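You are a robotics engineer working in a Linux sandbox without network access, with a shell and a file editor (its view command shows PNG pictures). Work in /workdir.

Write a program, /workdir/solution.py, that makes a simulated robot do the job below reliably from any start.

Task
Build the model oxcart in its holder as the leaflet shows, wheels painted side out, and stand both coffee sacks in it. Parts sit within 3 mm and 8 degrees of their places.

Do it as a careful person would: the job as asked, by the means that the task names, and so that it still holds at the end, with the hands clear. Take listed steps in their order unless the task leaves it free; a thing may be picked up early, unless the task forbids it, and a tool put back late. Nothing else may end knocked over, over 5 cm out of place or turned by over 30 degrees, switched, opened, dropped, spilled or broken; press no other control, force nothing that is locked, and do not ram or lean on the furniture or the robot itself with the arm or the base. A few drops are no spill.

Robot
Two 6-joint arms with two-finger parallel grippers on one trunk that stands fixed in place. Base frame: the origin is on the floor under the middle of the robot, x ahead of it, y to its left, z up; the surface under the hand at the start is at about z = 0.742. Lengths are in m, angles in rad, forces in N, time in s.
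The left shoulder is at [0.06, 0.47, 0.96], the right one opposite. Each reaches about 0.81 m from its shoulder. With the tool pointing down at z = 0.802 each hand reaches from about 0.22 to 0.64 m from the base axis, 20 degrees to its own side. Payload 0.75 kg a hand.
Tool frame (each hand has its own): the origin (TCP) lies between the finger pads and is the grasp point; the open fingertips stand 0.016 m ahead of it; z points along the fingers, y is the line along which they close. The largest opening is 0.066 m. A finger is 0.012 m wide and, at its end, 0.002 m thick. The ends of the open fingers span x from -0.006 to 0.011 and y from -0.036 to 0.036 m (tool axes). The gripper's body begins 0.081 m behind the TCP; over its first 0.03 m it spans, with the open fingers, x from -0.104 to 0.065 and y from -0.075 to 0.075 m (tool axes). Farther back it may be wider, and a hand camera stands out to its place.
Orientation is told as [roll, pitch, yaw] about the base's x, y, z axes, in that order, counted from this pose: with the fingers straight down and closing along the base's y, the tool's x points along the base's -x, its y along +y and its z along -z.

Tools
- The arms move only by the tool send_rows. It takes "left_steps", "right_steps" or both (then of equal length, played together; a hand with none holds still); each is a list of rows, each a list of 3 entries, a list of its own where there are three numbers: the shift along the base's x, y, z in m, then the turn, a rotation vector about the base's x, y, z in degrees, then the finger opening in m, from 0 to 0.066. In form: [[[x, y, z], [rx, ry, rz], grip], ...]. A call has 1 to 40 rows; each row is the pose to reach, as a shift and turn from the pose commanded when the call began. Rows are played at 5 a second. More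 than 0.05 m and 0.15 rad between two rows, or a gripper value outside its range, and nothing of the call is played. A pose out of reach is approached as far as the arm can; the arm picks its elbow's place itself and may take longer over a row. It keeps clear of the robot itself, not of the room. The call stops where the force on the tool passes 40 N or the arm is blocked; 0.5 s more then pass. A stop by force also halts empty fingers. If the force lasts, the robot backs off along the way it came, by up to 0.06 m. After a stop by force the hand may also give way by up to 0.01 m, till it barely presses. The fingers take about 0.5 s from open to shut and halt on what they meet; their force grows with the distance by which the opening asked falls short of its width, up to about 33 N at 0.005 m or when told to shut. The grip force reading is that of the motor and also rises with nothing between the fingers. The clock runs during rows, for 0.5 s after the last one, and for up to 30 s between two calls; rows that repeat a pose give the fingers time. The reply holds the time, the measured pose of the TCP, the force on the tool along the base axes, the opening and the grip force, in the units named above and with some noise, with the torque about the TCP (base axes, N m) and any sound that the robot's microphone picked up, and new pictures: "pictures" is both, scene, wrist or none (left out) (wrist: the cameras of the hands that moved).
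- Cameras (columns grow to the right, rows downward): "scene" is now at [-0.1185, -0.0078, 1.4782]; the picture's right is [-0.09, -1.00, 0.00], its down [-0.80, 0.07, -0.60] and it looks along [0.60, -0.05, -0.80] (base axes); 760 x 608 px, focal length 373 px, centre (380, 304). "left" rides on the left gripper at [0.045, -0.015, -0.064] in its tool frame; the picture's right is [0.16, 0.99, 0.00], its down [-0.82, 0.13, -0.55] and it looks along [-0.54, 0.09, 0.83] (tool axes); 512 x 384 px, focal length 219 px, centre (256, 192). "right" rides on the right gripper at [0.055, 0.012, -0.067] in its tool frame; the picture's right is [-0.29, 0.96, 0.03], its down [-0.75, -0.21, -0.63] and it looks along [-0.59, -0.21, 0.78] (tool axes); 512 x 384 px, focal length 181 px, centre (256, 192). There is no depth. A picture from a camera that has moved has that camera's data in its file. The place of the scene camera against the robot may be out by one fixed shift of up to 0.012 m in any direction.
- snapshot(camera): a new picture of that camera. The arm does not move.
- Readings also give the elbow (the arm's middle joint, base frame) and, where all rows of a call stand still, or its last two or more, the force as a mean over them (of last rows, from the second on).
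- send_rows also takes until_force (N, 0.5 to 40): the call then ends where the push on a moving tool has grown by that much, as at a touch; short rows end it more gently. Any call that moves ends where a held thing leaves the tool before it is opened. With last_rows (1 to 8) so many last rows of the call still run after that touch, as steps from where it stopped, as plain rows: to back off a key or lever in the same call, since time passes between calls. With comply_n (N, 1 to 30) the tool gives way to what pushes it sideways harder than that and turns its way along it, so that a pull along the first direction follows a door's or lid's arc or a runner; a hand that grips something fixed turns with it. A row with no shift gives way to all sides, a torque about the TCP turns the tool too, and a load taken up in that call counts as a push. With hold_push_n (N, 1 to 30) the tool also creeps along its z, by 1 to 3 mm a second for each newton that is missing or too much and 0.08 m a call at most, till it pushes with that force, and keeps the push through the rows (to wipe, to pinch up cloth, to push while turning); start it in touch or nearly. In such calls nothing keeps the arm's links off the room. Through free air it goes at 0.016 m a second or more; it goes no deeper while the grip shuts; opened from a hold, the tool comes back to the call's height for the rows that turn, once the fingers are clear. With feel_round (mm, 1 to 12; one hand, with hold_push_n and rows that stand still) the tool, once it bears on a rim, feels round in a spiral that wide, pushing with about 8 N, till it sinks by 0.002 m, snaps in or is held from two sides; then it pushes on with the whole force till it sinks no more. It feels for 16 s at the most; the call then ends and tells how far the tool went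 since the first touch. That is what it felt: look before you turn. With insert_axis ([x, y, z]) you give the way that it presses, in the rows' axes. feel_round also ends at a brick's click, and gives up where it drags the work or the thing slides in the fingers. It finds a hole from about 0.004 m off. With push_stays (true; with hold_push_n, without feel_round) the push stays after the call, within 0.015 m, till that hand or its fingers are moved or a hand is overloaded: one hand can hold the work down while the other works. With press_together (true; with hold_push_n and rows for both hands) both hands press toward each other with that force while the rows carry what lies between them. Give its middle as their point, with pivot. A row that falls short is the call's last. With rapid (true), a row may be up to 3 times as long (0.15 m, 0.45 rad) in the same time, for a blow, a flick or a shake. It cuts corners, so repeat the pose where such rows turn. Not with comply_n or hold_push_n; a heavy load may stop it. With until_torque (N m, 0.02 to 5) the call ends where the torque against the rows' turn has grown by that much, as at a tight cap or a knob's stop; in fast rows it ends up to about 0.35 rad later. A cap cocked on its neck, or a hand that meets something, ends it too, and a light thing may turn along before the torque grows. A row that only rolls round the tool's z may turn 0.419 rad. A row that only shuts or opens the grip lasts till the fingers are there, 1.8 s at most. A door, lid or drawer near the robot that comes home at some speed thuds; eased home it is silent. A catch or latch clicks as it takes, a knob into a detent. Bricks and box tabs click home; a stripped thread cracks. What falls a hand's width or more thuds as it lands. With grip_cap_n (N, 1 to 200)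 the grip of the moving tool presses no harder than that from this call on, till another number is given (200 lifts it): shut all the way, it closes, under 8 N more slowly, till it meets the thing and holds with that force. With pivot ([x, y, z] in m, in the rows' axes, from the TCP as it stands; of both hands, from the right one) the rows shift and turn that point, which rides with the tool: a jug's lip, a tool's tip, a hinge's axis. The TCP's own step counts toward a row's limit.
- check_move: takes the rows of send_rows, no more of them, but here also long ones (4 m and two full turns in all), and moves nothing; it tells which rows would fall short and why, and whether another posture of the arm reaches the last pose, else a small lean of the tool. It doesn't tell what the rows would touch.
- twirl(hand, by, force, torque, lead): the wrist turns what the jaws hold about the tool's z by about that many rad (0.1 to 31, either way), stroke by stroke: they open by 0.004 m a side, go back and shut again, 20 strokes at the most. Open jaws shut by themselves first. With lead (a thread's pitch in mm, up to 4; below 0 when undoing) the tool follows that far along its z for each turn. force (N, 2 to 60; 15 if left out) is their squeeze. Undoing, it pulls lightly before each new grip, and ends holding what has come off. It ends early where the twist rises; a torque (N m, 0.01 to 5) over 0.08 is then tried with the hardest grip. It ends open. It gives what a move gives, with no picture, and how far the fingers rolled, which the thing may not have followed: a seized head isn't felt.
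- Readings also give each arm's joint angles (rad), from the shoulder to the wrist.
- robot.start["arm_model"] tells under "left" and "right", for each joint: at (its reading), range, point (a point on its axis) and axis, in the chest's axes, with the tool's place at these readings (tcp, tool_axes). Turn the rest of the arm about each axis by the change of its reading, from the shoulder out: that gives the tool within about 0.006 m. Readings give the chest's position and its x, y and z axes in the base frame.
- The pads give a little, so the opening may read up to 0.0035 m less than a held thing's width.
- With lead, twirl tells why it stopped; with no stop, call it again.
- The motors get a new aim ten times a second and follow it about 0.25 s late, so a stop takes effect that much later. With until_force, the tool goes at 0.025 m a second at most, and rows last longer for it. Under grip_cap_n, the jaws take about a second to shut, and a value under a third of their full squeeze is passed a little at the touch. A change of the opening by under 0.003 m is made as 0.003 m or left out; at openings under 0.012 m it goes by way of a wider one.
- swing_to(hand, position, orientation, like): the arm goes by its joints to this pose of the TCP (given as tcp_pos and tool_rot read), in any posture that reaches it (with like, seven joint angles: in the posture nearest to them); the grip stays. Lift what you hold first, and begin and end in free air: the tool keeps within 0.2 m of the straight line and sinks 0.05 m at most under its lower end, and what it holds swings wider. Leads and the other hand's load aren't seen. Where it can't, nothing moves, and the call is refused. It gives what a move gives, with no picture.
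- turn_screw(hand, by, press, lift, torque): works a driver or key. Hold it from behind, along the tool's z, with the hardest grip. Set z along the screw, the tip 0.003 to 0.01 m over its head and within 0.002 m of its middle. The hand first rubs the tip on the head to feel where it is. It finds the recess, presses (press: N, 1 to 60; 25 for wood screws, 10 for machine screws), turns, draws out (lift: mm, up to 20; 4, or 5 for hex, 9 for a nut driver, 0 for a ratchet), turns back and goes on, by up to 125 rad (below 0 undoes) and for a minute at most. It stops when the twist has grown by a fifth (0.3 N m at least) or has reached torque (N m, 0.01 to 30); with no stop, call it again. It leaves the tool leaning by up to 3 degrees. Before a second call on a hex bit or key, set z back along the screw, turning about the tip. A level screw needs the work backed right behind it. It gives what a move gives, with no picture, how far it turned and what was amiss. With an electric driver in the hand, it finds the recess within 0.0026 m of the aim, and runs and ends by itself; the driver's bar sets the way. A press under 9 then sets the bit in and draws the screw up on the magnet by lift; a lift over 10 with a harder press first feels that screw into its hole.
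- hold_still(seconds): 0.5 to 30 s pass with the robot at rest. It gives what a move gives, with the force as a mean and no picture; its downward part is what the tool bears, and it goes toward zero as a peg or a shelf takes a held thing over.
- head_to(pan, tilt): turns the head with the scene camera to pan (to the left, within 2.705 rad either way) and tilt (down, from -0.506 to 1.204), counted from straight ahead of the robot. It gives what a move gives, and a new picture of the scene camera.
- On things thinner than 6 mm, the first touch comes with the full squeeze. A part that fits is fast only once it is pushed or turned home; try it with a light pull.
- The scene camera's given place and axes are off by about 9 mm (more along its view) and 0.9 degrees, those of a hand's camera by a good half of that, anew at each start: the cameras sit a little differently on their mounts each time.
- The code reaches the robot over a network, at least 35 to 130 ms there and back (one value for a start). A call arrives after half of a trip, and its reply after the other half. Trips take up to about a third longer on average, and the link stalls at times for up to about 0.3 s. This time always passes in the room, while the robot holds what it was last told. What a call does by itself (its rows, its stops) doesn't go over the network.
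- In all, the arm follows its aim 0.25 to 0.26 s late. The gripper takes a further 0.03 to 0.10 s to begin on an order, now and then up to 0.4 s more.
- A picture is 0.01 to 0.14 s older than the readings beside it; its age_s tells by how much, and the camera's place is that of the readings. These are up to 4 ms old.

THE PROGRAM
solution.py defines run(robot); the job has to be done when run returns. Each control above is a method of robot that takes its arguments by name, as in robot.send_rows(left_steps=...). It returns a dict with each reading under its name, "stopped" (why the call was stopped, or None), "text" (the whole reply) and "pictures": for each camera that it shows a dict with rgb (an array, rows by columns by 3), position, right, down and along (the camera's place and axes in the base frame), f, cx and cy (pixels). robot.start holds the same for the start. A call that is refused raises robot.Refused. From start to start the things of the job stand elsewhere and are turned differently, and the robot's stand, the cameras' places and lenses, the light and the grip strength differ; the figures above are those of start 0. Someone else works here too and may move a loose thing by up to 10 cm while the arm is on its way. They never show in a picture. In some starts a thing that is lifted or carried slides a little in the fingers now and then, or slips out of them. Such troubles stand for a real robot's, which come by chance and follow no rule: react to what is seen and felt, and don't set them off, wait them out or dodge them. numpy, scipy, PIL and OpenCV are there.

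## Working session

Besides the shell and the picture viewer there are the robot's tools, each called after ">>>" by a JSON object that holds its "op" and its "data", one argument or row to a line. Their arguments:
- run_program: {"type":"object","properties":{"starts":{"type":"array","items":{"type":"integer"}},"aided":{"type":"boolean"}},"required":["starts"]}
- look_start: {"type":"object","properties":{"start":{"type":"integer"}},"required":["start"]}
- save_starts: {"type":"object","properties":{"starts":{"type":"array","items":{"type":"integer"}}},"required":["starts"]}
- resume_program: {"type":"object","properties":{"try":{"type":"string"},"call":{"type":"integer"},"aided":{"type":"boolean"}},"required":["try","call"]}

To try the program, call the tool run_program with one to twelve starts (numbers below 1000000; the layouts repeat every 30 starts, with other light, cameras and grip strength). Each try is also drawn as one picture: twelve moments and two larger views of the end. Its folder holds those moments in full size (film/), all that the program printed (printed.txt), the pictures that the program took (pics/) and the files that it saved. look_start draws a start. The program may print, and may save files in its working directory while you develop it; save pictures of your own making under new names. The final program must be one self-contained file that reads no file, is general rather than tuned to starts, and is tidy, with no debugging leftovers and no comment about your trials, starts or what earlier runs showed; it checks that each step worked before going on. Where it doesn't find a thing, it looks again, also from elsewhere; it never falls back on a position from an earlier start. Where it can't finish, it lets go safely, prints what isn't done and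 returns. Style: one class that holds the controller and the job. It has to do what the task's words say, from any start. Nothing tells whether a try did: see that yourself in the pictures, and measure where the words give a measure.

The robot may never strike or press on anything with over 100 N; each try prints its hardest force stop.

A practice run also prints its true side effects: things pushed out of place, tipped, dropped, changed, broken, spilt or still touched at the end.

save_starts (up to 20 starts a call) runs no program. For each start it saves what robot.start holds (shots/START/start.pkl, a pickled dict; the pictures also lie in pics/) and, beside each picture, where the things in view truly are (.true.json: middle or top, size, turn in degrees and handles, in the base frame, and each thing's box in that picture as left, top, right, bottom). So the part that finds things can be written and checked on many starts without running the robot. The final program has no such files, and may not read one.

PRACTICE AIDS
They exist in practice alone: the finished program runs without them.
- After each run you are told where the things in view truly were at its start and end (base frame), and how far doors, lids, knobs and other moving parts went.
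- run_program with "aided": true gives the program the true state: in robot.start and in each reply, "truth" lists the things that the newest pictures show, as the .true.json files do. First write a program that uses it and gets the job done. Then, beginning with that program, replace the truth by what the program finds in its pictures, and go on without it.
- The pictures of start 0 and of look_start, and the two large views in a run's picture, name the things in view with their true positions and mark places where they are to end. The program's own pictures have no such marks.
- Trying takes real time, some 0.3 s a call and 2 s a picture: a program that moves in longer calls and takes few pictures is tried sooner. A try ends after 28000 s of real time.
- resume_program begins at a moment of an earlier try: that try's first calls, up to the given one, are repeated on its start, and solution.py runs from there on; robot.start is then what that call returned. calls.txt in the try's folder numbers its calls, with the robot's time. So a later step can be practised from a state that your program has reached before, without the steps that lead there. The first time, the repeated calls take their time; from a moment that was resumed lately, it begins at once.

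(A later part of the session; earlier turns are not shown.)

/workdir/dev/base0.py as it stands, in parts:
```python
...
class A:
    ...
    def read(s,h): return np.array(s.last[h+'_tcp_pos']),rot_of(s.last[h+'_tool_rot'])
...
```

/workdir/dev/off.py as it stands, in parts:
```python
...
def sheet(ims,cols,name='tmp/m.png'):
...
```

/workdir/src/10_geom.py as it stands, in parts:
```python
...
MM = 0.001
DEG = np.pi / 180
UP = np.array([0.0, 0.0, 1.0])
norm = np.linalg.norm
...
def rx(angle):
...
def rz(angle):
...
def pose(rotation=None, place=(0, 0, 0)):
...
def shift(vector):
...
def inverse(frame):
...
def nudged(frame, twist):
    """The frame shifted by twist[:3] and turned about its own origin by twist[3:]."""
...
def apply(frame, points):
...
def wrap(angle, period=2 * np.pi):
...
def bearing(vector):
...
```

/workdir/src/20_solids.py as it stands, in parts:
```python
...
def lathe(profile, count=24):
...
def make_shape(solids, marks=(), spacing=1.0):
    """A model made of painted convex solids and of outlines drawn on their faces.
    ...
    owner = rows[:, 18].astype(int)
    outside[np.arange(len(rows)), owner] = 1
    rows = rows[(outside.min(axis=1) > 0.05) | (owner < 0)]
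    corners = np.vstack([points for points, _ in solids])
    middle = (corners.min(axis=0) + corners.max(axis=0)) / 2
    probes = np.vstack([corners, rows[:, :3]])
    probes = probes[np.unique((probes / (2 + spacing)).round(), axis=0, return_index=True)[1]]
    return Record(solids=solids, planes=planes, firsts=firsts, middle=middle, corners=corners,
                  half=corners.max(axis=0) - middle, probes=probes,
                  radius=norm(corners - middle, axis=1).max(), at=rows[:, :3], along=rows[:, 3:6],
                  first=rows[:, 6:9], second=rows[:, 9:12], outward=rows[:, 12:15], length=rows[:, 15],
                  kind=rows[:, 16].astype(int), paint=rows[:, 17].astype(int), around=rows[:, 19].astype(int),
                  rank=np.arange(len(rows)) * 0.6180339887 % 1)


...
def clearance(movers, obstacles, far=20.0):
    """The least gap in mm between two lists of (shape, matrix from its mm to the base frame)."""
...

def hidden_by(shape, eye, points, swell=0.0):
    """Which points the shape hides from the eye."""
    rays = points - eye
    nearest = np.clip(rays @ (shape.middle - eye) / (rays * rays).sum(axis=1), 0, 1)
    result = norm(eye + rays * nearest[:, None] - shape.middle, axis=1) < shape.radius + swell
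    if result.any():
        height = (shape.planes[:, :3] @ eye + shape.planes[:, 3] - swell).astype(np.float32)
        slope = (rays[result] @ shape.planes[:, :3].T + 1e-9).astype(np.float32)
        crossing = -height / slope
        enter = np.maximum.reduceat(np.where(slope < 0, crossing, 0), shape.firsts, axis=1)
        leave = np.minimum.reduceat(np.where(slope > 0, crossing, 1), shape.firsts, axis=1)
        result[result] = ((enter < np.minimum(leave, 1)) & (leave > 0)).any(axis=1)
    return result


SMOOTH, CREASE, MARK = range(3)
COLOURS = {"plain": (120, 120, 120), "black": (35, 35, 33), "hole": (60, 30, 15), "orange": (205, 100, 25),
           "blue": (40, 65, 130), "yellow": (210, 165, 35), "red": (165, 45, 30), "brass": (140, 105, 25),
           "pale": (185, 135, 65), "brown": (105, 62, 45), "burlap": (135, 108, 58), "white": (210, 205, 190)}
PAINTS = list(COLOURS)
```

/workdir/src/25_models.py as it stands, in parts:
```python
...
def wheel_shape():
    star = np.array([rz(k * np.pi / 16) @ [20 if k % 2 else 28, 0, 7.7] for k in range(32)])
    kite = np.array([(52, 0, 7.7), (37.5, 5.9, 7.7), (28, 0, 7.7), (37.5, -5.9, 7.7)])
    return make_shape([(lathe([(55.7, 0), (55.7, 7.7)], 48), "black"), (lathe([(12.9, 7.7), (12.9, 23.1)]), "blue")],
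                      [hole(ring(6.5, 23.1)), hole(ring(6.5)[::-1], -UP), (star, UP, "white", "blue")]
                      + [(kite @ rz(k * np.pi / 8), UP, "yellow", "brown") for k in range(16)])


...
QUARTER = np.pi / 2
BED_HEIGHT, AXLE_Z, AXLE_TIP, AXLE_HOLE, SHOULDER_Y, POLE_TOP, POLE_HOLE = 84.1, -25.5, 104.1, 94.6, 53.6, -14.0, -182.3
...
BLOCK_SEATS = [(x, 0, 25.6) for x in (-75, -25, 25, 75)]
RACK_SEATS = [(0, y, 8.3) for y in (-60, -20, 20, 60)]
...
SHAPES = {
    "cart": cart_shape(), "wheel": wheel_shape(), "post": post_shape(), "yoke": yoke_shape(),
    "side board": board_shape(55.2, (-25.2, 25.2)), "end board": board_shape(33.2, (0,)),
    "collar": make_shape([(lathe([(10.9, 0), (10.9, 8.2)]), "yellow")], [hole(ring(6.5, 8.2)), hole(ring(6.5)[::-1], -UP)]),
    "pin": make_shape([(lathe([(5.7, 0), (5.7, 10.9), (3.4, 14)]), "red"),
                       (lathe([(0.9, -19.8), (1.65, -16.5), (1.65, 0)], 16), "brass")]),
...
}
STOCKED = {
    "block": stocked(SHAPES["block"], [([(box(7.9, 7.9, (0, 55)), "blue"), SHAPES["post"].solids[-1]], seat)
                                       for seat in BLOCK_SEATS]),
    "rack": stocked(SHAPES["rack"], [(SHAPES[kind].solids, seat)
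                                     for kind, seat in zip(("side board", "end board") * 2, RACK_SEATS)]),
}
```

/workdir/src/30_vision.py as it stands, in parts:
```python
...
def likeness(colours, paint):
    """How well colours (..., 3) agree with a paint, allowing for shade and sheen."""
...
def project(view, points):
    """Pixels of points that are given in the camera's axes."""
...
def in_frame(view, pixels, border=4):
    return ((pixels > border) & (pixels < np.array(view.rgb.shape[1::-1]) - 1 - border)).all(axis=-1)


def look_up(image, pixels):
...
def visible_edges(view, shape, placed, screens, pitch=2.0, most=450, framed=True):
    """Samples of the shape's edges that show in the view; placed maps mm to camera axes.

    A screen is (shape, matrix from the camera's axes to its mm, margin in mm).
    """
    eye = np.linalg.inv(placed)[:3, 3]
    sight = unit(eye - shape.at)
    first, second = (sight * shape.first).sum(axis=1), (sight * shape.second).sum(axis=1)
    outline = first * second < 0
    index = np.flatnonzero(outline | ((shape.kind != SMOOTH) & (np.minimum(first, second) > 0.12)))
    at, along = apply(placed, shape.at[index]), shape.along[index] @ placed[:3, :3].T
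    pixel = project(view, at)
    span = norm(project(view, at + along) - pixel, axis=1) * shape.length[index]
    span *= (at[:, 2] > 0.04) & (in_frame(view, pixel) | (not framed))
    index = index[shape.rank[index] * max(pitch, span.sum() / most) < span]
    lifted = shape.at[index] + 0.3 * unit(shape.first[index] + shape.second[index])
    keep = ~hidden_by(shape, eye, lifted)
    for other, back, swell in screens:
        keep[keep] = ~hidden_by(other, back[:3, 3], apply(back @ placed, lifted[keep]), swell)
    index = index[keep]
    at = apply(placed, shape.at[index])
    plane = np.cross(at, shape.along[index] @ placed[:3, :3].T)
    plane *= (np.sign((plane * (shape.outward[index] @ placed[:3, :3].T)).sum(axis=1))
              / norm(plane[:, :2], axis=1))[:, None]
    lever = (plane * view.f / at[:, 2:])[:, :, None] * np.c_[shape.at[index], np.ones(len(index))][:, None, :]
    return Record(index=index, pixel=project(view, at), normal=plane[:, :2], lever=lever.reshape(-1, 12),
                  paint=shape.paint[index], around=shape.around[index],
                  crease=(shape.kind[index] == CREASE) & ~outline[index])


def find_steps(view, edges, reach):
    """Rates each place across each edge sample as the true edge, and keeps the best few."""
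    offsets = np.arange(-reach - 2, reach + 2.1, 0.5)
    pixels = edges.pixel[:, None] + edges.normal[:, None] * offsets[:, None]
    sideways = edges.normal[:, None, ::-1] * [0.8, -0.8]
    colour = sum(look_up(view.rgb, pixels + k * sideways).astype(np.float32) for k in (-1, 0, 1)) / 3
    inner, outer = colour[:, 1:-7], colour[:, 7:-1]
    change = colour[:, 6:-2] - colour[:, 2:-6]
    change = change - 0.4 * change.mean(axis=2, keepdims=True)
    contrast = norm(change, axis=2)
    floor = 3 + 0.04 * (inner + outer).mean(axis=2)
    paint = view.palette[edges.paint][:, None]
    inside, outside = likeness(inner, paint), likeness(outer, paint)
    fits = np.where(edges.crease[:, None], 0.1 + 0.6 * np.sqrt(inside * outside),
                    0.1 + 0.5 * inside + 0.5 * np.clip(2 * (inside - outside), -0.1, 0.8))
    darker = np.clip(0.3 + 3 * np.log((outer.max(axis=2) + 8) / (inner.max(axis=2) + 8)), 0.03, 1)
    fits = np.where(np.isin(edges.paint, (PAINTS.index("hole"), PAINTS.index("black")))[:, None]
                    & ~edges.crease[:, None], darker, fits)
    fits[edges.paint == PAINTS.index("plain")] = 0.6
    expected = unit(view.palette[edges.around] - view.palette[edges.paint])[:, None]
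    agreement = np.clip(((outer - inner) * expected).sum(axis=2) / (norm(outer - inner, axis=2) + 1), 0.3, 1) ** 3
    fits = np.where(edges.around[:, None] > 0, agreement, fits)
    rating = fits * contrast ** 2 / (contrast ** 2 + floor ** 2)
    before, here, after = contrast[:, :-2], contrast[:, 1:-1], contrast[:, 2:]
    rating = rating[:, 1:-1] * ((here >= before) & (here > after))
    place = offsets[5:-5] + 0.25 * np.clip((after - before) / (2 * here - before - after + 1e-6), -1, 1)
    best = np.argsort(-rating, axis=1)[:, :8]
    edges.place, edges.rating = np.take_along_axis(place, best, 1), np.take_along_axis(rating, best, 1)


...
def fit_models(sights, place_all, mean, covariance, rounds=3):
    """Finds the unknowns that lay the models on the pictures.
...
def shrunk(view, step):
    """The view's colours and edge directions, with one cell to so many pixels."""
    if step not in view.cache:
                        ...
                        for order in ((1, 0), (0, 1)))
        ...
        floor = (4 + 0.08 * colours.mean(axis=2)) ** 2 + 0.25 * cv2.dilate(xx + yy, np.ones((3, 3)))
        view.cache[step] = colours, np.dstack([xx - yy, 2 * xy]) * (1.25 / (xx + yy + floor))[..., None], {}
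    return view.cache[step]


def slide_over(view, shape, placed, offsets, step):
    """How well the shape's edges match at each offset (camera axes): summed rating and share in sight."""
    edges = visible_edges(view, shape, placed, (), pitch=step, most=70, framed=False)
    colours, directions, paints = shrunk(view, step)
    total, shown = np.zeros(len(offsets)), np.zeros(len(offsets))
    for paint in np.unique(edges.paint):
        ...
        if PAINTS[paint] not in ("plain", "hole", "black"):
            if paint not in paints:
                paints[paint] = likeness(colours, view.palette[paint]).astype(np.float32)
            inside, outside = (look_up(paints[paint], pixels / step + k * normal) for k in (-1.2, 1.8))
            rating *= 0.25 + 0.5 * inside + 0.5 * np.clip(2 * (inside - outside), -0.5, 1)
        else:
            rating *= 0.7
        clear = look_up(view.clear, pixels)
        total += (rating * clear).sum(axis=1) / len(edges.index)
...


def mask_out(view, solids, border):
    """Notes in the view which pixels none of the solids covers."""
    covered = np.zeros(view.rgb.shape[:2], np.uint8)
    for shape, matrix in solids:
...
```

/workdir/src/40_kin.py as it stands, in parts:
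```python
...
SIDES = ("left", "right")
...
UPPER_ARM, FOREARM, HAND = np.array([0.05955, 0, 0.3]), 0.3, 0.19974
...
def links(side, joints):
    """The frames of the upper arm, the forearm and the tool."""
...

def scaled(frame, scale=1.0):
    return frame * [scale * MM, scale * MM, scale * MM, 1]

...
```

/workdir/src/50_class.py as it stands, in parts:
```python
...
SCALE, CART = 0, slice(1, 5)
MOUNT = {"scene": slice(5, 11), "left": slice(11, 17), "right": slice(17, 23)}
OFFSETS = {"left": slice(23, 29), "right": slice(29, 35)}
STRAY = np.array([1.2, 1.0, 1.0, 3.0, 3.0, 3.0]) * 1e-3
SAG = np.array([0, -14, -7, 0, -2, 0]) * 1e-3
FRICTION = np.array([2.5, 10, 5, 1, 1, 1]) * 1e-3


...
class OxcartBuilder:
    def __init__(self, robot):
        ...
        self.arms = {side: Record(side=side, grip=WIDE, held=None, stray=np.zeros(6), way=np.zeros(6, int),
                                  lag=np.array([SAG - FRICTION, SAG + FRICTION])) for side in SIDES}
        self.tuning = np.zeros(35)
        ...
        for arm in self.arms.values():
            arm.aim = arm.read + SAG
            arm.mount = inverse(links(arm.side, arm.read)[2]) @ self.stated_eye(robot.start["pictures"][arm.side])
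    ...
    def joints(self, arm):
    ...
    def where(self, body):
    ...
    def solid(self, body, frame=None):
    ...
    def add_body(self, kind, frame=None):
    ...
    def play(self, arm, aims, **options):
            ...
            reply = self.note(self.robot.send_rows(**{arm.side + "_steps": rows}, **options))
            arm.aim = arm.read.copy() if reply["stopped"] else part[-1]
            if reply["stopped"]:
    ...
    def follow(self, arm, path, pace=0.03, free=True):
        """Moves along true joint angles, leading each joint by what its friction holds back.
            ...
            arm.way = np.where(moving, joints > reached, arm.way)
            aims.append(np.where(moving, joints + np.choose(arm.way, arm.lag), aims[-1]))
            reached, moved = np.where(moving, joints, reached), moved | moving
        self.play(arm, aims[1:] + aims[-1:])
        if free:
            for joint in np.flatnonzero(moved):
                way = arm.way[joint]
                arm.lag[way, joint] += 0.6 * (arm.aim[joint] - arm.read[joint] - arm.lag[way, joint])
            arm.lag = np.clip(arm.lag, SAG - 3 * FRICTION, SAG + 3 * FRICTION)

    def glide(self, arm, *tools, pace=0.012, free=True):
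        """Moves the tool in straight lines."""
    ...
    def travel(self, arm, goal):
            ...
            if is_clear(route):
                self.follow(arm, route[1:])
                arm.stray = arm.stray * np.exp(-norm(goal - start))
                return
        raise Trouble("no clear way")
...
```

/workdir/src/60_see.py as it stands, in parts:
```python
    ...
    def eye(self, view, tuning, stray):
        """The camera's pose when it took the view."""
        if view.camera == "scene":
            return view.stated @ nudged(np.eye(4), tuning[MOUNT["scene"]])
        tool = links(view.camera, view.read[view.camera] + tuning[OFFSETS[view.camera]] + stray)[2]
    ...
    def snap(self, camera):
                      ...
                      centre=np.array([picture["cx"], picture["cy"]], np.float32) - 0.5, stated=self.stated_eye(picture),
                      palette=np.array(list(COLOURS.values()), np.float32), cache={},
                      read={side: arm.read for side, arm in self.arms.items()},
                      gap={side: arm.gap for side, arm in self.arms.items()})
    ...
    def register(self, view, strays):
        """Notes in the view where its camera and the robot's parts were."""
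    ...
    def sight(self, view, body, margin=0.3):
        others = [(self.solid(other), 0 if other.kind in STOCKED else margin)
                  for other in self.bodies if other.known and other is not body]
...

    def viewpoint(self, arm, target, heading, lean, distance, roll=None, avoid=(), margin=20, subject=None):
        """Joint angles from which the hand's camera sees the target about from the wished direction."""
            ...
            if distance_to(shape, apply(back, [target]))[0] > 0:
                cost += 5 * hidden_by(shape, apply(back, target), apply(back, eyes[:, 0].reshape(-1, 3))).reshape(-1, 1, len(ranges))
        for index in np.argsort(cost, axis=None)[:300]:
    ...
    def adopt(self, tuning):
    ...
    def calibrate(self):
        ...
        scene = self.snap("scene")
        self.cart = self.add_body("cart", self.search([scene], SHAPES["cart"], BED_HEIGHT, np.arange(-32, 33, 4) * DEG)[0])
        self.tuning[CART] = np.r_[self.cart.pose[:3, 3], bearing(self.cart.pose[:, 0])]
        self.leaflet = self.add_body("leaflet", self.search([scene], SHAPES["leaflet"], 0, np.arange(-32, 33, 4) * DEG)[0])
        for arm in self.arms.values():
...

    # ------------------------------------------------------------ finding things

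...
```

```bash
cd /workdir && python - <<'EOF'
import re
s=open('src/20_solids.py').read()
i=s.index('def hidden_by');j=s.index('SMOOTH, CREASE')
s=s[:i]+'''def cast(shape, starts, ends, swell=0.0):
    """How far along each line it first meets the shape, from 0 to 1; 1 where it doesn't."""
    starts, rays = np.broadcast_arrays(np.float32(starts), np.float32(ends - starts))
    nearest = np.clip(((shape.middle - starts) * rays).sum(axis=1) / (rays * rays).sum(axis=1), 0, 1)
    near = norm(starts + rays * nearest[:, None] - shape.middle, axis=1) < shape.radius + swell
    result = np.ones(len(rays))
    if near.any():
        planes = np.float32(shape.planes.T)
        slope = rays[near] @ planes[:3] + 1e-9
        crossing = (swell - starts[near] @ planes[:3] - planes[3]) / slope
        enter = np.maximum.reduceat(np.where(slope < 0, crossing, 0), shape.firsts, axis=1)
        leave = np.minimum.reduceat(np.where(slope > 0, crossing, 1), shape.firsts, axis=1)
        result[near] = np.where(enter < leave, enter, 1).min(axis=1)
    return result


def free_way(solids, starts, ends):
    """The same for lines in the base frame and a list of solids."""
    backs = [(shape, np.linalg.inv(matrix)) for shape, matrix in solids]
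    return np.min([cast(shape, apply(back, starts), apply(back, ends)) for shape, back in backs], axis=0)


'''+s[j:]
s=s.replace("half=corners.max(axis=0) - middle, probes=probes,","half=corners.max(axis=0) - middle, probes=probes, core=solids[0][0].mean(axis=0),")
open('src/20_solids.py','w').write(s)

s=open('src/30_vision.py').read()
s=s.replace("keep = ~hidden_by(shape, eye, lifted)","keep = cast(shape, eye, lifted) == 1")
s=s.replace("keep[keep] = ~hidden_by(other, back[:3, 3], apply(back @ placed, lifted[keep]), swell)","keep[keep] = cast(other, back[:3, 3], apply(back @ placed, lifted[keep]), swell) == 1")
s=s[:s.index('\n\ndef mask_out')]
s=s.replace("clear = look_up(view.clear, pixels)","clear = in_frame(view, pixels)")
s=s.replace("    return ((pixels > border) & (pixels < np.array(view.rgb.shape[1::-1]) - 1 - border)).all(axis=-1)",
"""    height, width = view.rgb.shape[:2]
    return ((np.abs(pixels[..., 0] - width / 2) < width / 2 - border)
            & (np.abs(pixels[..., 1] - height / 2) < height / 2 - border))""")
s=s.replace('''            if paint not in paints:
                paints[paint] = likeness(colours, view.palette[paint]).astype(np.float32)
            inside, outside = (look_up(paints[paint], pixels / step + k * normal) for k in (-1.2, 1.8))''','''            inside, outside = (look_up(paint_map(view, step, paint), pixels / step + k * normal) for k in (-1.2, 1.8))''')
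s=s.replace("    colours, directions, paints = shrunk(view, step)\n    total","    directions = shrunk(view, step)[1]\n    total")
s=s.replace('''[..., None], {}
    return view.cache[step]
''','''[..., None]
    return view.cache[step]


def paint_map(view, step, paint):
    if (step, paint) not in view.cache:
        view.cache[step, paint] = likeness(shrunk(view, step)[0], PALETTE[paint]).astype(np.float32)
    return view.cache[step, paint]
''').replace('view.palette','PALETTE')
open('src/30_vision.py','w').write(s)
s=open('src/20_solids.py').read().replace("PAINTS = list(COLOURS)","PAINTS, PALETTE = list(COLOURS), np.array(list(COLOURS.values()), np.float32)");open('src/20_solids.py','w').write(s)

s=open('src/25_models.py').read()
s=s.replace('''[(lathe([(55.7, 0), (55.7, 7.7)], 48), "black"), (lathe([(12.9, 7.7), (12.9, 23.1)]), "blue")]''','''[(lathe([(12.9, 7.7), (12.9, 23.1)]), "blue"), (lathe([(55.7, 0), (55.7, 7.7)], 48), "black")]''')
s=s.replace('STOCKED = {','ROUGH = {\n    "wheel": make_shape(SHAPES["wheel"].solids),')
open('src/25_models.py','w').write(s)

s=open('src/60_see.py').read()
s=s.replace('''            return view.stated @ nudged(np.eye(4), tuning[MOUNT["scene"]])''','''            return view.stated @ nudged(np.eye(4), tuning[MOUNT["scene"]] + stray)''')
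s=s.replace('''                      palette=np.array(list(COLOURS.values()), np.float32), cache={},
''','''                      cache={}, moves={side: arm.moves for side, arm in self.arms.items()},
''')
s=s.replace("0 if other.kind in STOCKED else margin","0 if other.kind in (\"block\", \"rack\") else margin")
s=s.replace("cost += 5 * hidden_by(shape, apply(back, target), apply(back, eyes[:, 0].reshape(-1, 3))).reshape(-1, 1, len(ranges))",
 "hidden = cast(shape, apply(back, target), apply(back, eyes[:, 0].reshape(-1, 3))) < 1\n                cost += 5 * hidden.reshape(-1, 1, len(ranges))")
s=s.replace('''        self.cart = self.add_body("cart", self.search([scene], SHAPES["cart"], BED_HEIGHT, np.arange(-32, 33, 4) * DEG)[0])
''','''        chart, yaws = self.chart([scene]), [rz(angle * DEG) for angle in range(-40, 41, 4)]
        self.cart = self.add_body("cart", self.search(chart, SHAPES["cart"], yaws)[0])
''').replace('''self.search([scene], SHAPES["leaflet"], 0, np.arange(-32, 33, 4) * DEG)[0])''','''self.search(chart, SHAPES["leaflet"], yaws)[0])''')
s=s[:s.index("    # ------------------------------------------------------------ finding things")]
i=s.index("    def viewpoint")
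s=s[:i]+'''    def fit(self, views, doubts, rounds=3):
        """Lays bodies on the views without changing anything yet; doubts pairs each with its spread."""
        bodies = [body for body, _ in doubts]
        sights = [self.sight(view, body) for view in views for body in bodies]
        postures = sorted({(side, sight.view.moves.get(side, 0)) for sight in sights
                           for side in [sight.view.camera] + ([sight.body.holder.side] if sight.body.holder else [])})

        def unpack(values):
            twists = values.reshape(-1, 6)
            return (dict(zip(postures, twists)),
                    [self.displaced(body, twist) for body, twist in zip(bodies, twists[len(postures):])])

        def place_all(values):
            (strays, frames), placed = unpack(values), []
            for view in views:
                stray = {side: strays.get((side, view.moves.get(side, 0))) for side in MOUNT}
                back = inverse(self.eye(view, self.tuning, stray[view.camera]))
                for body, frame in zip(bodies, frames):
                    if body.holder:
                        side = body.holder.side
                        frame = links(side, view.read[side] + self.tuning[OFFSETS[side]] + stray[side])[2] @ frame
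                    placed.append(back @ scaled(frame, self.tuning[SCALE]))
            return np.array(placed)

        spread = np.concatenate([STRAY] * len(postures) + [np.multiply(doubt, [MM] * 3 + [DEG] * 3) for _, doubt in doubts])
        strays, frames = unpack(fit_models(sights, place_all, np.zeros(len(spread)), np.diag(spread ** 2), rounds)[0])
        own = [sight for sight in sights if sight.body is bodies[0] and sight.count >= 6]
        weights = np.array([np.sqrt(sight.count) for sight in own])
        score = weights @ [sight.score for sight in own] / (weights.sum() + 1e-6)
        return Record(strays=strays, frames=frames, sights=sights, score=score, count=sum(sight.count for sight in own),
                      merit=sum(sight.count * (sight.score - 0.4) for sight in own))

    def displaced(self, body, twist):
        """The body's pose shifted, and turned about its core."""
        core = shift(body.shape.core * self.mm)
        return nudged(body.pose @ core, twist) @ inverse(core)

'''+s[i:]
open('src/60_see.py','w').write(s)

s=open('src/50_class.py').read()
s=s.replace("SAG = np.array([0, -14, -7, 0, -2, 0]) * 1e-3\nFRICTION = np.array([2.5, 10, 5, 1, 1, 1]) * 1e-3\n","")
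s=s.replace("lag=np.array([SAG - FRICTION, SAG + FRICTION])) for","bias=np.zeros((2, 6)), moves=0) for")
s=s.replace("arm.aim = arm.read + SAG","arm.aim = arm.read + lead(arm.read).mean(axis=0)")
s=s.replace("joints + np.choose(arm.way, arm.lag), aims","joints + np.choose(arm.way, lead(joints) + arm.bias), aims")
i=s.index("        if free:\n");j=s.index("    def glide")
s=s[:i]+'''        if free:
            miss = (reached - arm.read) * moved
            arm.bias = np.clip(arm.bias + miss * np.where(arm.way == [[0], [1]], 0.35, 0.15), -0.012, 0.012)

'''+s[j:]
s=s.replace("            arm.aim = arm.read.copy() if","            arm.moves += 1\n            arm.aim = arm.read.copy() if")
s=s.replace("                self.follow(arm, route[1:])\n                arm.stray = arm.stray * np.exp(-norm(goal - start))\n","                fading = np.exp(-norm(goal - start))\n                arm.stray, arm.bias = arm.stray * fading, arm.bias * fading\n                self.follow(arm, route[1:])\n")
open('src/50_class.py','w').write(s)

s=open('src/40_kin.py').read()
s=s.replace("def scaled(",'''def lead(joints):
    """By how much the aims must lead the joints against weight and friction: turning back, turning on."""
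    reach = UPPER_ARM @ [np.cos(joints[1]), 0, np.sin(joints[1])] + FOREARM * np.sin(joints[1] + joints[2])
    sag = np.array([0, 2 + 38 * reach, 8.5, 0, 2, 0])
    friction = np.array([2.5, 5 + sag[1] / 3, 6, 1.5, 1.5, 1.5])
    return np.array([-sag - friction, -sag + friction]) * 1e-3


def scaled(''')
open('src/40_kin.py','w').write(s)
EOF
cat >> src/45_job.py <<'EOF'

# How each thing can lie: its turn, and the angle about the vertical after which it looks the same.
UPRIGHT, ON_SIDE, UPSIDE_DOWN = np.eye(3), rx(QUARTER), rx(np.pi)
LIES = {"block": [(UPRIGHT, 360)], "rack": [(UPRIGHT, 360)], "wheel": [(UPRIGHT, 1), (UPSIDE_DOWN, 1)],
        "collar": [(UPRIGHT, 1), (ON_SIDE, 180)], "pin": [(ON_SIDE, 360)], "post": [(ON_SIDE, 360)],
        "side board": [(ON_SIDE, 360)], "end board": [(ON_SIDE, 360)], "sack": [(UPRIGHT, 1), (ON_SIDE, 360)],
        "yoke": [(UPRIGHT, 180), (ON_SIDE, 360), (UPSIDE_DOWN, 180)]}
# Turns about a thing's own z, in degrees, that only a close look tells apart.
ALIKE = {"wheel": (0, 5.6, 11.2, 16.9), "post": (0, 90, 180, 270)}
EOF
cat > src/65_find.py <<'EOF'
    # ------------------------------------------------------------ finding things

    def chart(self, views, centre=(0, 0, 0), radius=2.0, ceiling=0.03):
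        """The spots below a ceiling on which things may lie, and how sharply each view shows them."""
        cells = np.array(list(itertools.product(range(40, 290), range(-230, 230))))
        cells = cells[norm(cells * 0.003 - centre[:2], axis=1) < radius]
        spots = np.c_[cells * 0.003, np.full(len(cells), self.table)]
        scenery = self.scenery()
        if scenery:
            fall = free_way(scenery, spots + ceiling * UP, spots)
            cells, spots = cells[fall > 0], (spots + np.outer(1 - fall, ceiling * UP))[fall > 0]
        sharp = np.zeros((len(views), len(spots)), np.float32)
        for view, row in zip(views, sharp):
            seen = apply(inverse(view.eye), spots + 0.007 * UP)
            shown = np.flatnonzero((seen[:, 2] > 0.05) & in_frame(view, project(view, seen), 8))
            shown = shown[free_way(scenery + view.robot, view.eye[:3, 3], spots[shown] + 0.007 * UP) == 1]
            row[shown] = view.f * MM / norm(seen[shown], axis=1)
        return Record(views=views, cells=cells, spots=spots, sharp=sharp)

    def resting(self, shape, rotation, spot):
        """The pose of a shape that lies with its core over a spot."""
        offset = -rotation @ shape.core
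        offset[2] = -(shape.corners @ rotation[2]).min()
        return pose(rotation, spot + offset * self.mm)

    def search(self, chart, shape, rotations, count=8):
        """The poses on the chart at which the shape matches the views best."""
        stride = 1 if shape.radius < 25 else 2
        keep = (chart.cells % stride == 0).all(axis=1)
        spots, weight = chart.spots[keep], np.minimum(chart.sharp[:, keep], 1)
        weight *= (-chart.sharp[:, keep]).argsort(axis=0).argsort(axis=0) < 6
        if shape.solids[0][1] in ("red", "yellow"):
            height = apply(self.resting(shape, rotations[0], np.zeros(3)), shape.core * self.mm)
            tint = np.zeros(len(spots))
            for view, row in zip(chart.views, weight):
                pixels = (project(view, apply(inverse(view.eye), spots[row > 0] + height)) / 2).astype(int)
                paints = paint_map(view, 2, PAINTS.index(shape.solids[0][1]))
                tint[row > 0] += row[row > 0] * paints[tuple(np.clip(pixels[:, ::-1], 0, np.array(paints.shape) - 1).T)]
            weight *= tint > 0.15 * weight.sum(axis=0)
        spots, weight = spots[weight.any(axis=0)], weight[:, weight.any(axis=0)]
        ratings = np.zeros((len(rotations), len(spots)))
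        tiles = spots[:, :2] // (0.1 if len(chart.views) > 1 else 0.2) @ [1, 100]
        for tile in np.unique(tiles):
            index = np.flatnonzero(tiles == tile)
            middle = spots[index].mean(axis=0)
            for rotation, rating in zip(rotations, ratings):
                matrix = scaled(self.resting(shape, rotation, middle), self.tuning[SCALE])
                sums = np.zeros((2, len(index)))
                for view, row in zip(chart.views, weight[:, index]):
                    if row.any():
                        step = int(np.clip(round(2.2 * stride * view.f * MM / norm(view.eye[:3, 3] - middle)), 1, 5))
                        offsets = (spots[index[row > 0]] - middle) @ view.eye[:3, :3]
                        sums[:, row > 0] += row[row > 0] * slide_over(view, shape, inverse(view.eye) @ matrix, offsets, step)
                rating[index] = sums[0] / (sums[1] + 0.3)
        found = []
        while len(found) < count and ratings.size and ratings.max() > 0.03:
            which, spot = np.unravel_index(ratings.argmax(), ratings.shape)
            found.append(self.resting(shape, rotations[which], spots[spot]))
            self.rated = getattr(self, 'rated', []) + [ratings.max()]  # DEV
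            ratings[:, norm(spots - spots[spot], axis=1) < 0.012] = 0
        return found

    def examine(self, body, views, doubt):
        """The best fit of a body near its pose to the views that show it best."""
        matrix = self.solid(body)[1]
        shares = [len(visible_edges(view, body.shape, inverse(view.eye) @ matrix, self.sight(view, body).screens).index)
                  for view in views]
        views, first, results = [views[k] for k in np.argsort(shares)[-5:]], body.pose, []
        for angle in ALIKE.get(body.kind, (0,)):
            body.pose = first @ pose(rz(angle * DEG))
            results.append(self.fit(views, [(body, doubt)]))
        body.pose = first
        return max(results, key=lambda result: result.merit)

    def locate(self, bodies, chart, views, lies):
        """Looks for bodies of one kind on the chart."""
        body = bodies[0]
        shape = ROUGH.get(body.kind, body.shape)
        rotations = [rz(angle * DEG) @ rotation for rotation, period in lies
                     for angle in np.arange(0, period, min(22.5, 500 / shape.radius))]
        results = []
        self.rated = []  # DEV
        for frame in self.search(chart, shape, rotations, 4 + 3 * len(bodies)):
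            trial = Record(**{**vars(body), "pose": frame, "shape": body.shape if body.kind in ALIKE else shape})
            results.append(self.examine(trial, views, (3, 3, 1, 0.3, 0.3, 250 / shape.radius)))
        self.tried = results  # DEV
        for result in sorted(results, key=lambda result: 2 / np.sqrt(result.count + 1) - result.score):
            missing = [body for body in bodies if not body.known]
            if missing and result.score > 0.6 and clearance([self.solid(body, result.frames[0])], self.scenery()) > -2.5:
                missing[0].pose, missing[0].known = result.frames[0], True

    def seat(self, stand, place, angle=0):
        return stand.pose @ pose(rz(angle * DEG), np.array(place) * self.mm)

    def take_stock(self, views):
        """Finds the stands with their parts, then the loose parts."""
        self.block, self.rack = self.add_body("block"), self.add_body("rack")
        for stand in (self.block, self.rack):
            self.locate([stand], self.chart(views[:1]), views, LIES[stand.kind])
        stock = [self.add_body("post", self.seat(self.block, place)) for place in BLOCK_SEATS]
        stock += [self.add_body(kind, self.seat(self.rack, place))
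                  for kind, place in zip(("side board", "end board") * 2, RACK_SEATS)]
        for body in stock:
            result = self.examine(body, views, (1, 1, 0.5, 1, 1, 3))
            body.pose = result.frames[0]
            body.score = result.score  # DEV
        for group in ({"wheel": 2, "yoke": 1, "sack": 2}, {"collar": 2, "pin": 3}):
            chart = self.chart(views)
            for kind, count in group.items():
                self.locate([self.add_body(kind) for _ in range(count)], chart, views, LIES[kind][:1])
EOF
cat > dev/load.py <<'EOF'
# offline: a builder restored from a survey
exec(open('/workdir/dev/lib.py').read())
exec(compile(''.join(open(f).read() for f in sorted(glob.glob('/workdir/src/[5-8]*.py'))),'/workdir/tmp/cls.py','exec'))
open('/workdir/tmp/cls.py','w').write(''.join(open(f).read() for f in sorted(glob.glob('/workdir/src/[5-8]*.py'))))
cv2.setNumThreads(1);np.set_printoptions(precision=2,legacy='1.25')
NAMES={'painted wheel':'wheel','axle collar':'collar','grooved post':'post','linchpin':'pin','ox yoke':'yoke','little coffee sack':'sack','post block':'block'}
def surveys():
    out={}
    for f in sorted(glob.glob('/workdir/runs/*/survey.pkl')): out[int(f.split('start')[1].split('/')[0])]=f
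    return dict(sorted(out.items()))
def load(f,cls=None):
    if isinstance(f,int): f=surveys()[f]
    d=pickle.load(open(f,'rb'));b=(cls or OxcartBuilder)(Record(start=d['start']))
    b.cart=b.add_body('cart',np.eye(4));b.adopt(d['tuning']);b.leaflet=b.add_body('leaflet',d['leaflet']);T={}
    for i,v in enumerate(d['views']):
        if not hasattr(v,'moves'): v.moves={s:i for s in SIDES}
        b.register(v,{})
        for t in getattr(v,'truth',None) or d['start'].get('truth') or []: T[t['name'],tuple(t['centre'])]=t
    b.truth=list(T.values());return b,d['views']
def truth_of(b,kind,frame):
    c=apply(frame,SHAPES[kind].middle*b.mm);ts=[t for t in b.truth if NAMES.get(t['name'],t['name'])==kind]
    if not ts: return np.full(3,999.),0
    t=min(ts,key=lambda t:norm(c-t['centre']));return (c-t['centre'])*1000,wrap(bearing(frame[:,0])-t['yaw']*DEG)/DEG
def draw(b,v,bodies=None,k=2,crop=None):
    im=cv2.resize(v.rgb[...,::-1],None,fx=k,fy=k,interpolation=cv2.INTER_CUBIC)
    for body in bodies or [x for x in b.bodies if x.known]:
        e=visible_edges(v,body.shape,inverse(v.eye)@b.solid(body)[1],b.sight(v,body).screens)
        for p in e.pixel: cv2.circle(im,tuple(np.rint((p+.5)*k-.5).astype(int)),0,(0,255,0),-1)
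    return im
EOF
cat > tmp/det.py <<'EOF'
exec(open('/workdir/dev/load.py').read())
class B(OxcartBuilder):
    def locate(s,bodies,*a):
        t=time.time();super().locate(bodies,*a);k=bodies[0].kind
        print(f'  {k:6s} {sum(x.known for x in bodies)}/{len(bodies)} {time.time()-t:.0f}s',' '.join(('*' if norm(truth_of(s,k,r.frames[0])[0])<12 else '')+('+' if any(x.pose is r.frames[0] for x in bodies) else '')+f'{q*100:.0f}/{r.score*100:.0f}' for q,r in list(zip(s.rated,s.tried))[:len(bodies)+3]),'max rest %.2f'%max([r.score for r in s.tried if not any(x.known and norm(x.pose[:3,3]-r.frames[0][:3,3])<.02 for x in bodies)]+[0]))
for n in map(int,sys.argv[1:]):
    b,views=load(n,B);print(n);t=time.time();b.take_stock(views)
    print('  ',' '.join(f"{x.kind[:2]}{getattr(x,'score',0)*100:.0f}:{wrap(truth_of(b,x.kind,x.pose)[1],360 if x.kind[0]=='p' else 180):.0f}" for x in b.bodies if x.known and x.kind in('post','pin','yoke','side board','end board')),'%.0fs'%(time.time()-t))
    pickle.dump([(x.kind,x.pose) for x in b.bodies],open(f'/workdir/tmp/stock{n}.pkl','wb'))
EOF
(python tmp/det.py 1 2 > tmp/a.txt 2>&1 &  python tmp/det.py 6 8 > tmp/b.txt 2>&1; wait); cat tmp/a.txt tmp/b.txt
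```

```text
1
  block  1/1 25s +16/84 12/75 12/59 11/42 max rest 0.52
  rack   1/1 18s +19/96 16/87 15/77 13/85 max rest 0.77
  wheel  2/2 20s *42/91 *+40/93 *23/91 *+19/93 *19/89 max rest 0.91
  yoke   1/1 24s *+48/94 *38/83 38/52 *34/59 max rest 0.53
  sack   2/2 5s *+36/91 *29/84 22/33 20/31 19/63 max rest 0.84
  collar 2/2 6s *+62/99 *+52/99 19/42 19/42 19/33 max rest 0.46
  pin    3/3 25s *+42/96 *+41/95 *+37/87 22/60 22/52 20/47 max rest 0.62
   po70:-2 po67:-2 po59:-89 po79:-1 si96:-0 en94:-0 si91:-0 en92:-0 yo0:0 pi0:0 pi0:1 pi0:0 139s
2
  block  1/1 26s +13/69 11/21 10/20 9/20 max rest 0.21
  rack   1/1 19s +20/93 17/77 15/67 15/93 max rest 0.67
  wheel  2/2 21s *46/84 *37/85 *+22/85 *22/85 *20/84 max rest 0.00
  yoke   1/1 10s *+38/77 *30/74 *29/74 25/52 max rest 0.52
  sack   2/2 4s *+35/87 *28/88 *18/88 *15/84 14/37 max rest 0.88
  collar 2/2 6s *+58/98 *+57/95 21/51 18/59 17/53 max rest 0.59
  pin    3/3 9s *+34/81 *+32/88 *+30/88 17/58 16/52 16/45 max rest 0.65
   po66:-1 po64:-13 po66:-2 po73:-1 si92:-0 en90:0 si86:-0 en85:-0 yo0:-0 pi0:-0 pi0:0 pi0:-2 112s
6
  block  1/1 26s +19/67 16/43 15/46 13/56 max rest 0.27
  rack   1/1 19s +20/93 16/73 16/69 15/66 max rest 0.69
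  wheel  2/2 21s *42/92 *41/88 *+19/93 *19/88 *19/92 max rest 0.88
  yoke   1/1 12s *+52/86 *43/70 40/70 40/54 max rest 0.58
  sack   2/2 5s *+23/82 21/83 19/35 +15/84 14/37 max rest 0.39
  collar 2/2 7s *+57/95 *+43/97 21/62 19/66 18/30 max rest 0.66
  pin    3/3 13s *+38/90 *+38/91 *+33/85 18/48 18/28 18/74 max rest 0.74
   po54:-0 po55:0 po55:0 po61:-0 si90:-0 en89:0 si86:0 en88:-0 yo0:0 pi0:-1 pi0:-1 pi0:-1 120s
8
  block  1/1 23s +20/80 15/46 13/56 13/60 max rest 0.53
  rack   1/1 18s +17/93 14/27 14/74 13/62 max rest 0.74
  wheel  2/2 19s *+45/92 *40/92 *+22/92 *20/91 *17/47 max rest 0.92
  yoke   1/1 13s *+50/95 *38/94 *37/48 31/54 max rest 0.54
  sack   2/2 5s *+28/87 *+23/82 20/47 *18/68 *16/70 max rest 0.59
  collar 2/2 6s *+54/96 *+27/85 19/43 16/41 15/46 max rest 0.46
  pin    3/3 11s *+31/93 *+28/88 *+26/83 18/52 18/41 18/39 max rest 0.52
   po68:0 po76:1 po74:-5 po68:1 si86:-0 en89:-1 si84:-1 en84:-1 yo0:-0 pi0:0 pi0:-1 pi0:2 112s
```

```bash
cd /workdir && cat >> dev/load.py <<'EOF'
def stocked_load(n,cls=None):
    b,views=load(n,cls)
    for k,p in pickle.load(open(f'/workdir/tmp/stock{n}.pkl','rb'))[2:]: setattr(b,k,b.add_body(k,p))
    return b,views
def closeup(b,v,bodies,size=400,half=None,plain=False):
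    c=apply(inverse(v.eye),np.mean([apply(b.solid(x)[1],x.shape.middle) for x in bodies],axis=0));p=project(v,c)
    h=(half or bodies[0].shape.radius*1.3)*MM*v.f/c[2];k=size/(2*h);M=np.array([[k,0,-k*(p[0]-h)],[0,k,-k*(p[1]-h)]])
    im=cv2.warpAffine(v.rgb[...,::-1],M,(size,size),flags=cv2.INTER_CUBIC)
    for body in [] if plain else bodies:
        e=visible_edges(v,body.shape,inverse(v.eye)@b.solid(body)[1],b.sight(v,body).screens)
        for q in e.pixel: cv2.circle(im,tuple(np.rint(M@np.r_[q,1]).astype(int)),1,(0,255,0),-1)
    return im
EOF
cat > tmp/v.py <<'EOF'
exec(open('/workdir/dev/load.py').read())
ims=[]
for n in (1,6):
    b,views=stocked_load(n);P=[x for x in b.bodies if x.kind=='post']
    vs=sorted(views,key=lambda v:-len(visible_edges(v,P[2].shape,inverse(v.eye)@b.solid(P[2])[1],b.sight(v,P[2]).screens).index))[:5]
    ims+=[closeup(b,v,P[2:3],300,plain=p) for p in(1,0) for v in vs]
sheet(ims,5)
EOF
rm -f tmp/m.png; python tmp/v.py
```

```text
(no output)
```

View /workdir/tmp/m.png

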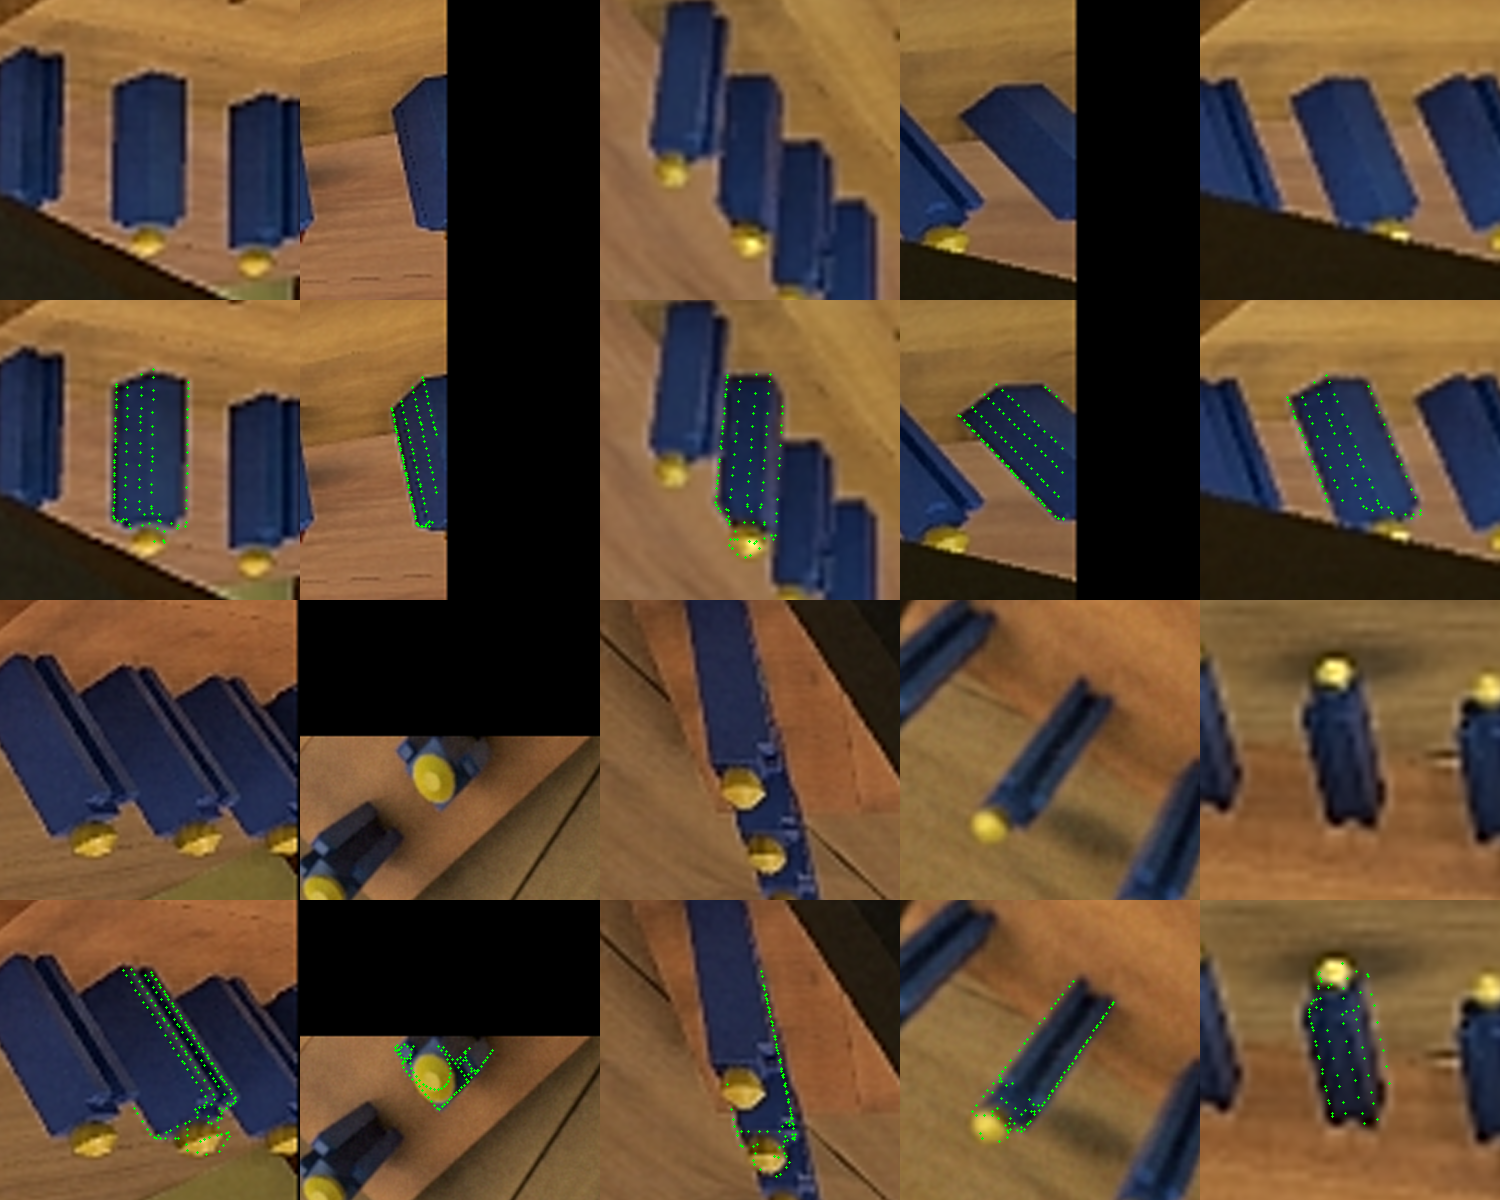

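```bash
cd /workdir && python -m cProfile -s tottime tmp/det.py 8 2>&1 | sed -n '10,40p' | cut -c1-150; lscpu | grep -E "Model name|Thread|MHz"
```

```text
         18202465 function calls (18182521 primitive calls) in 120.915 seconds

   Ordered by: internal time

   ncalls  tottime  percall  cumtime  percall filename:lineno(function)
   931921   25.150    0.000   25.150    0.000 {method 'reduce' of 'numpy.ufunc' objects}
    94975   11.068    0.000   24.804    0.000 20_solids.py:98(cast)
    21590   10.253    0.000   65.275    0.003 30_vision.py:190(slide_over)
   110721    8.304    0.000    8.304    0.000 {remap}
   120743    7.831    0.000    7.831    0.000 30_vision.py:19(project)
    25095    7.483    0.000   33.965    0.001 30_vision.py:35(visible_edges)
      106    5.204    0.049    6.873    0.065 30_vision.py:113(likely_steps)
   166906    2.864    0.000    2.934    0.000 10_geom.py:68(apply)
    65358    2.756    0.000    2.756    0.000 {method 'reduceat' of 'numpy.ufunc' objects}
        7    2.457    0.351   70.724   10.103 cls.py:397(search)
   234213    1.969    0.000    6.402    0.000 _linalg.py:2623(norm)
    76007    1.884    0.000    2.501    0.000 _index_tricks_impl.py:344(__getitem__)
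    90516    1.811    0.000    8.801    0.000 30_vision.py:202(<genexpr>)
    70478    1.793    0.000    1.793    0.000 30_vision.py:24(in_frame)
   155434    1.783    0.000    1.978    0.000 _methods.py:98(_clip)
   154794    1.346    0.000    1.346    0.000 {Rodrigues}
      976    1.336    0.001    2.631    0.003 30_vision.py:100(settle_fit)
    94941    1.206    0.000    1.609    0.000 _stride_tricks_impl.py:340(_broadcast_to)
     1682    1.144    0.001    7.592    0.005 30_vision.py:65(find_steps)
   230083    0.994    0.000    0.994    0.000 {method 'astype' of 'numpy.ndarray' objects}
    73044    0.953    0.000    1.921    0.000 _linalg.py:557(inv)
     3728    0.881    0.000    4.929    0.001 30_vision.py:9(likeness)
    25531    0.680    0.000    2.297    0.000 numeric.py:1556(cross)
   183042    0.626    0.000    0.867    0.000 _twodim_base_impl.py:176(eye)
    54634    0.609    0.000    2.234    0.000 10_geom.py:72(unit)
   153552    0.556    0.000    0.841    0.000 numeric.py:1420(normalize_axis_tuple)bash: lscpu: command not found
```

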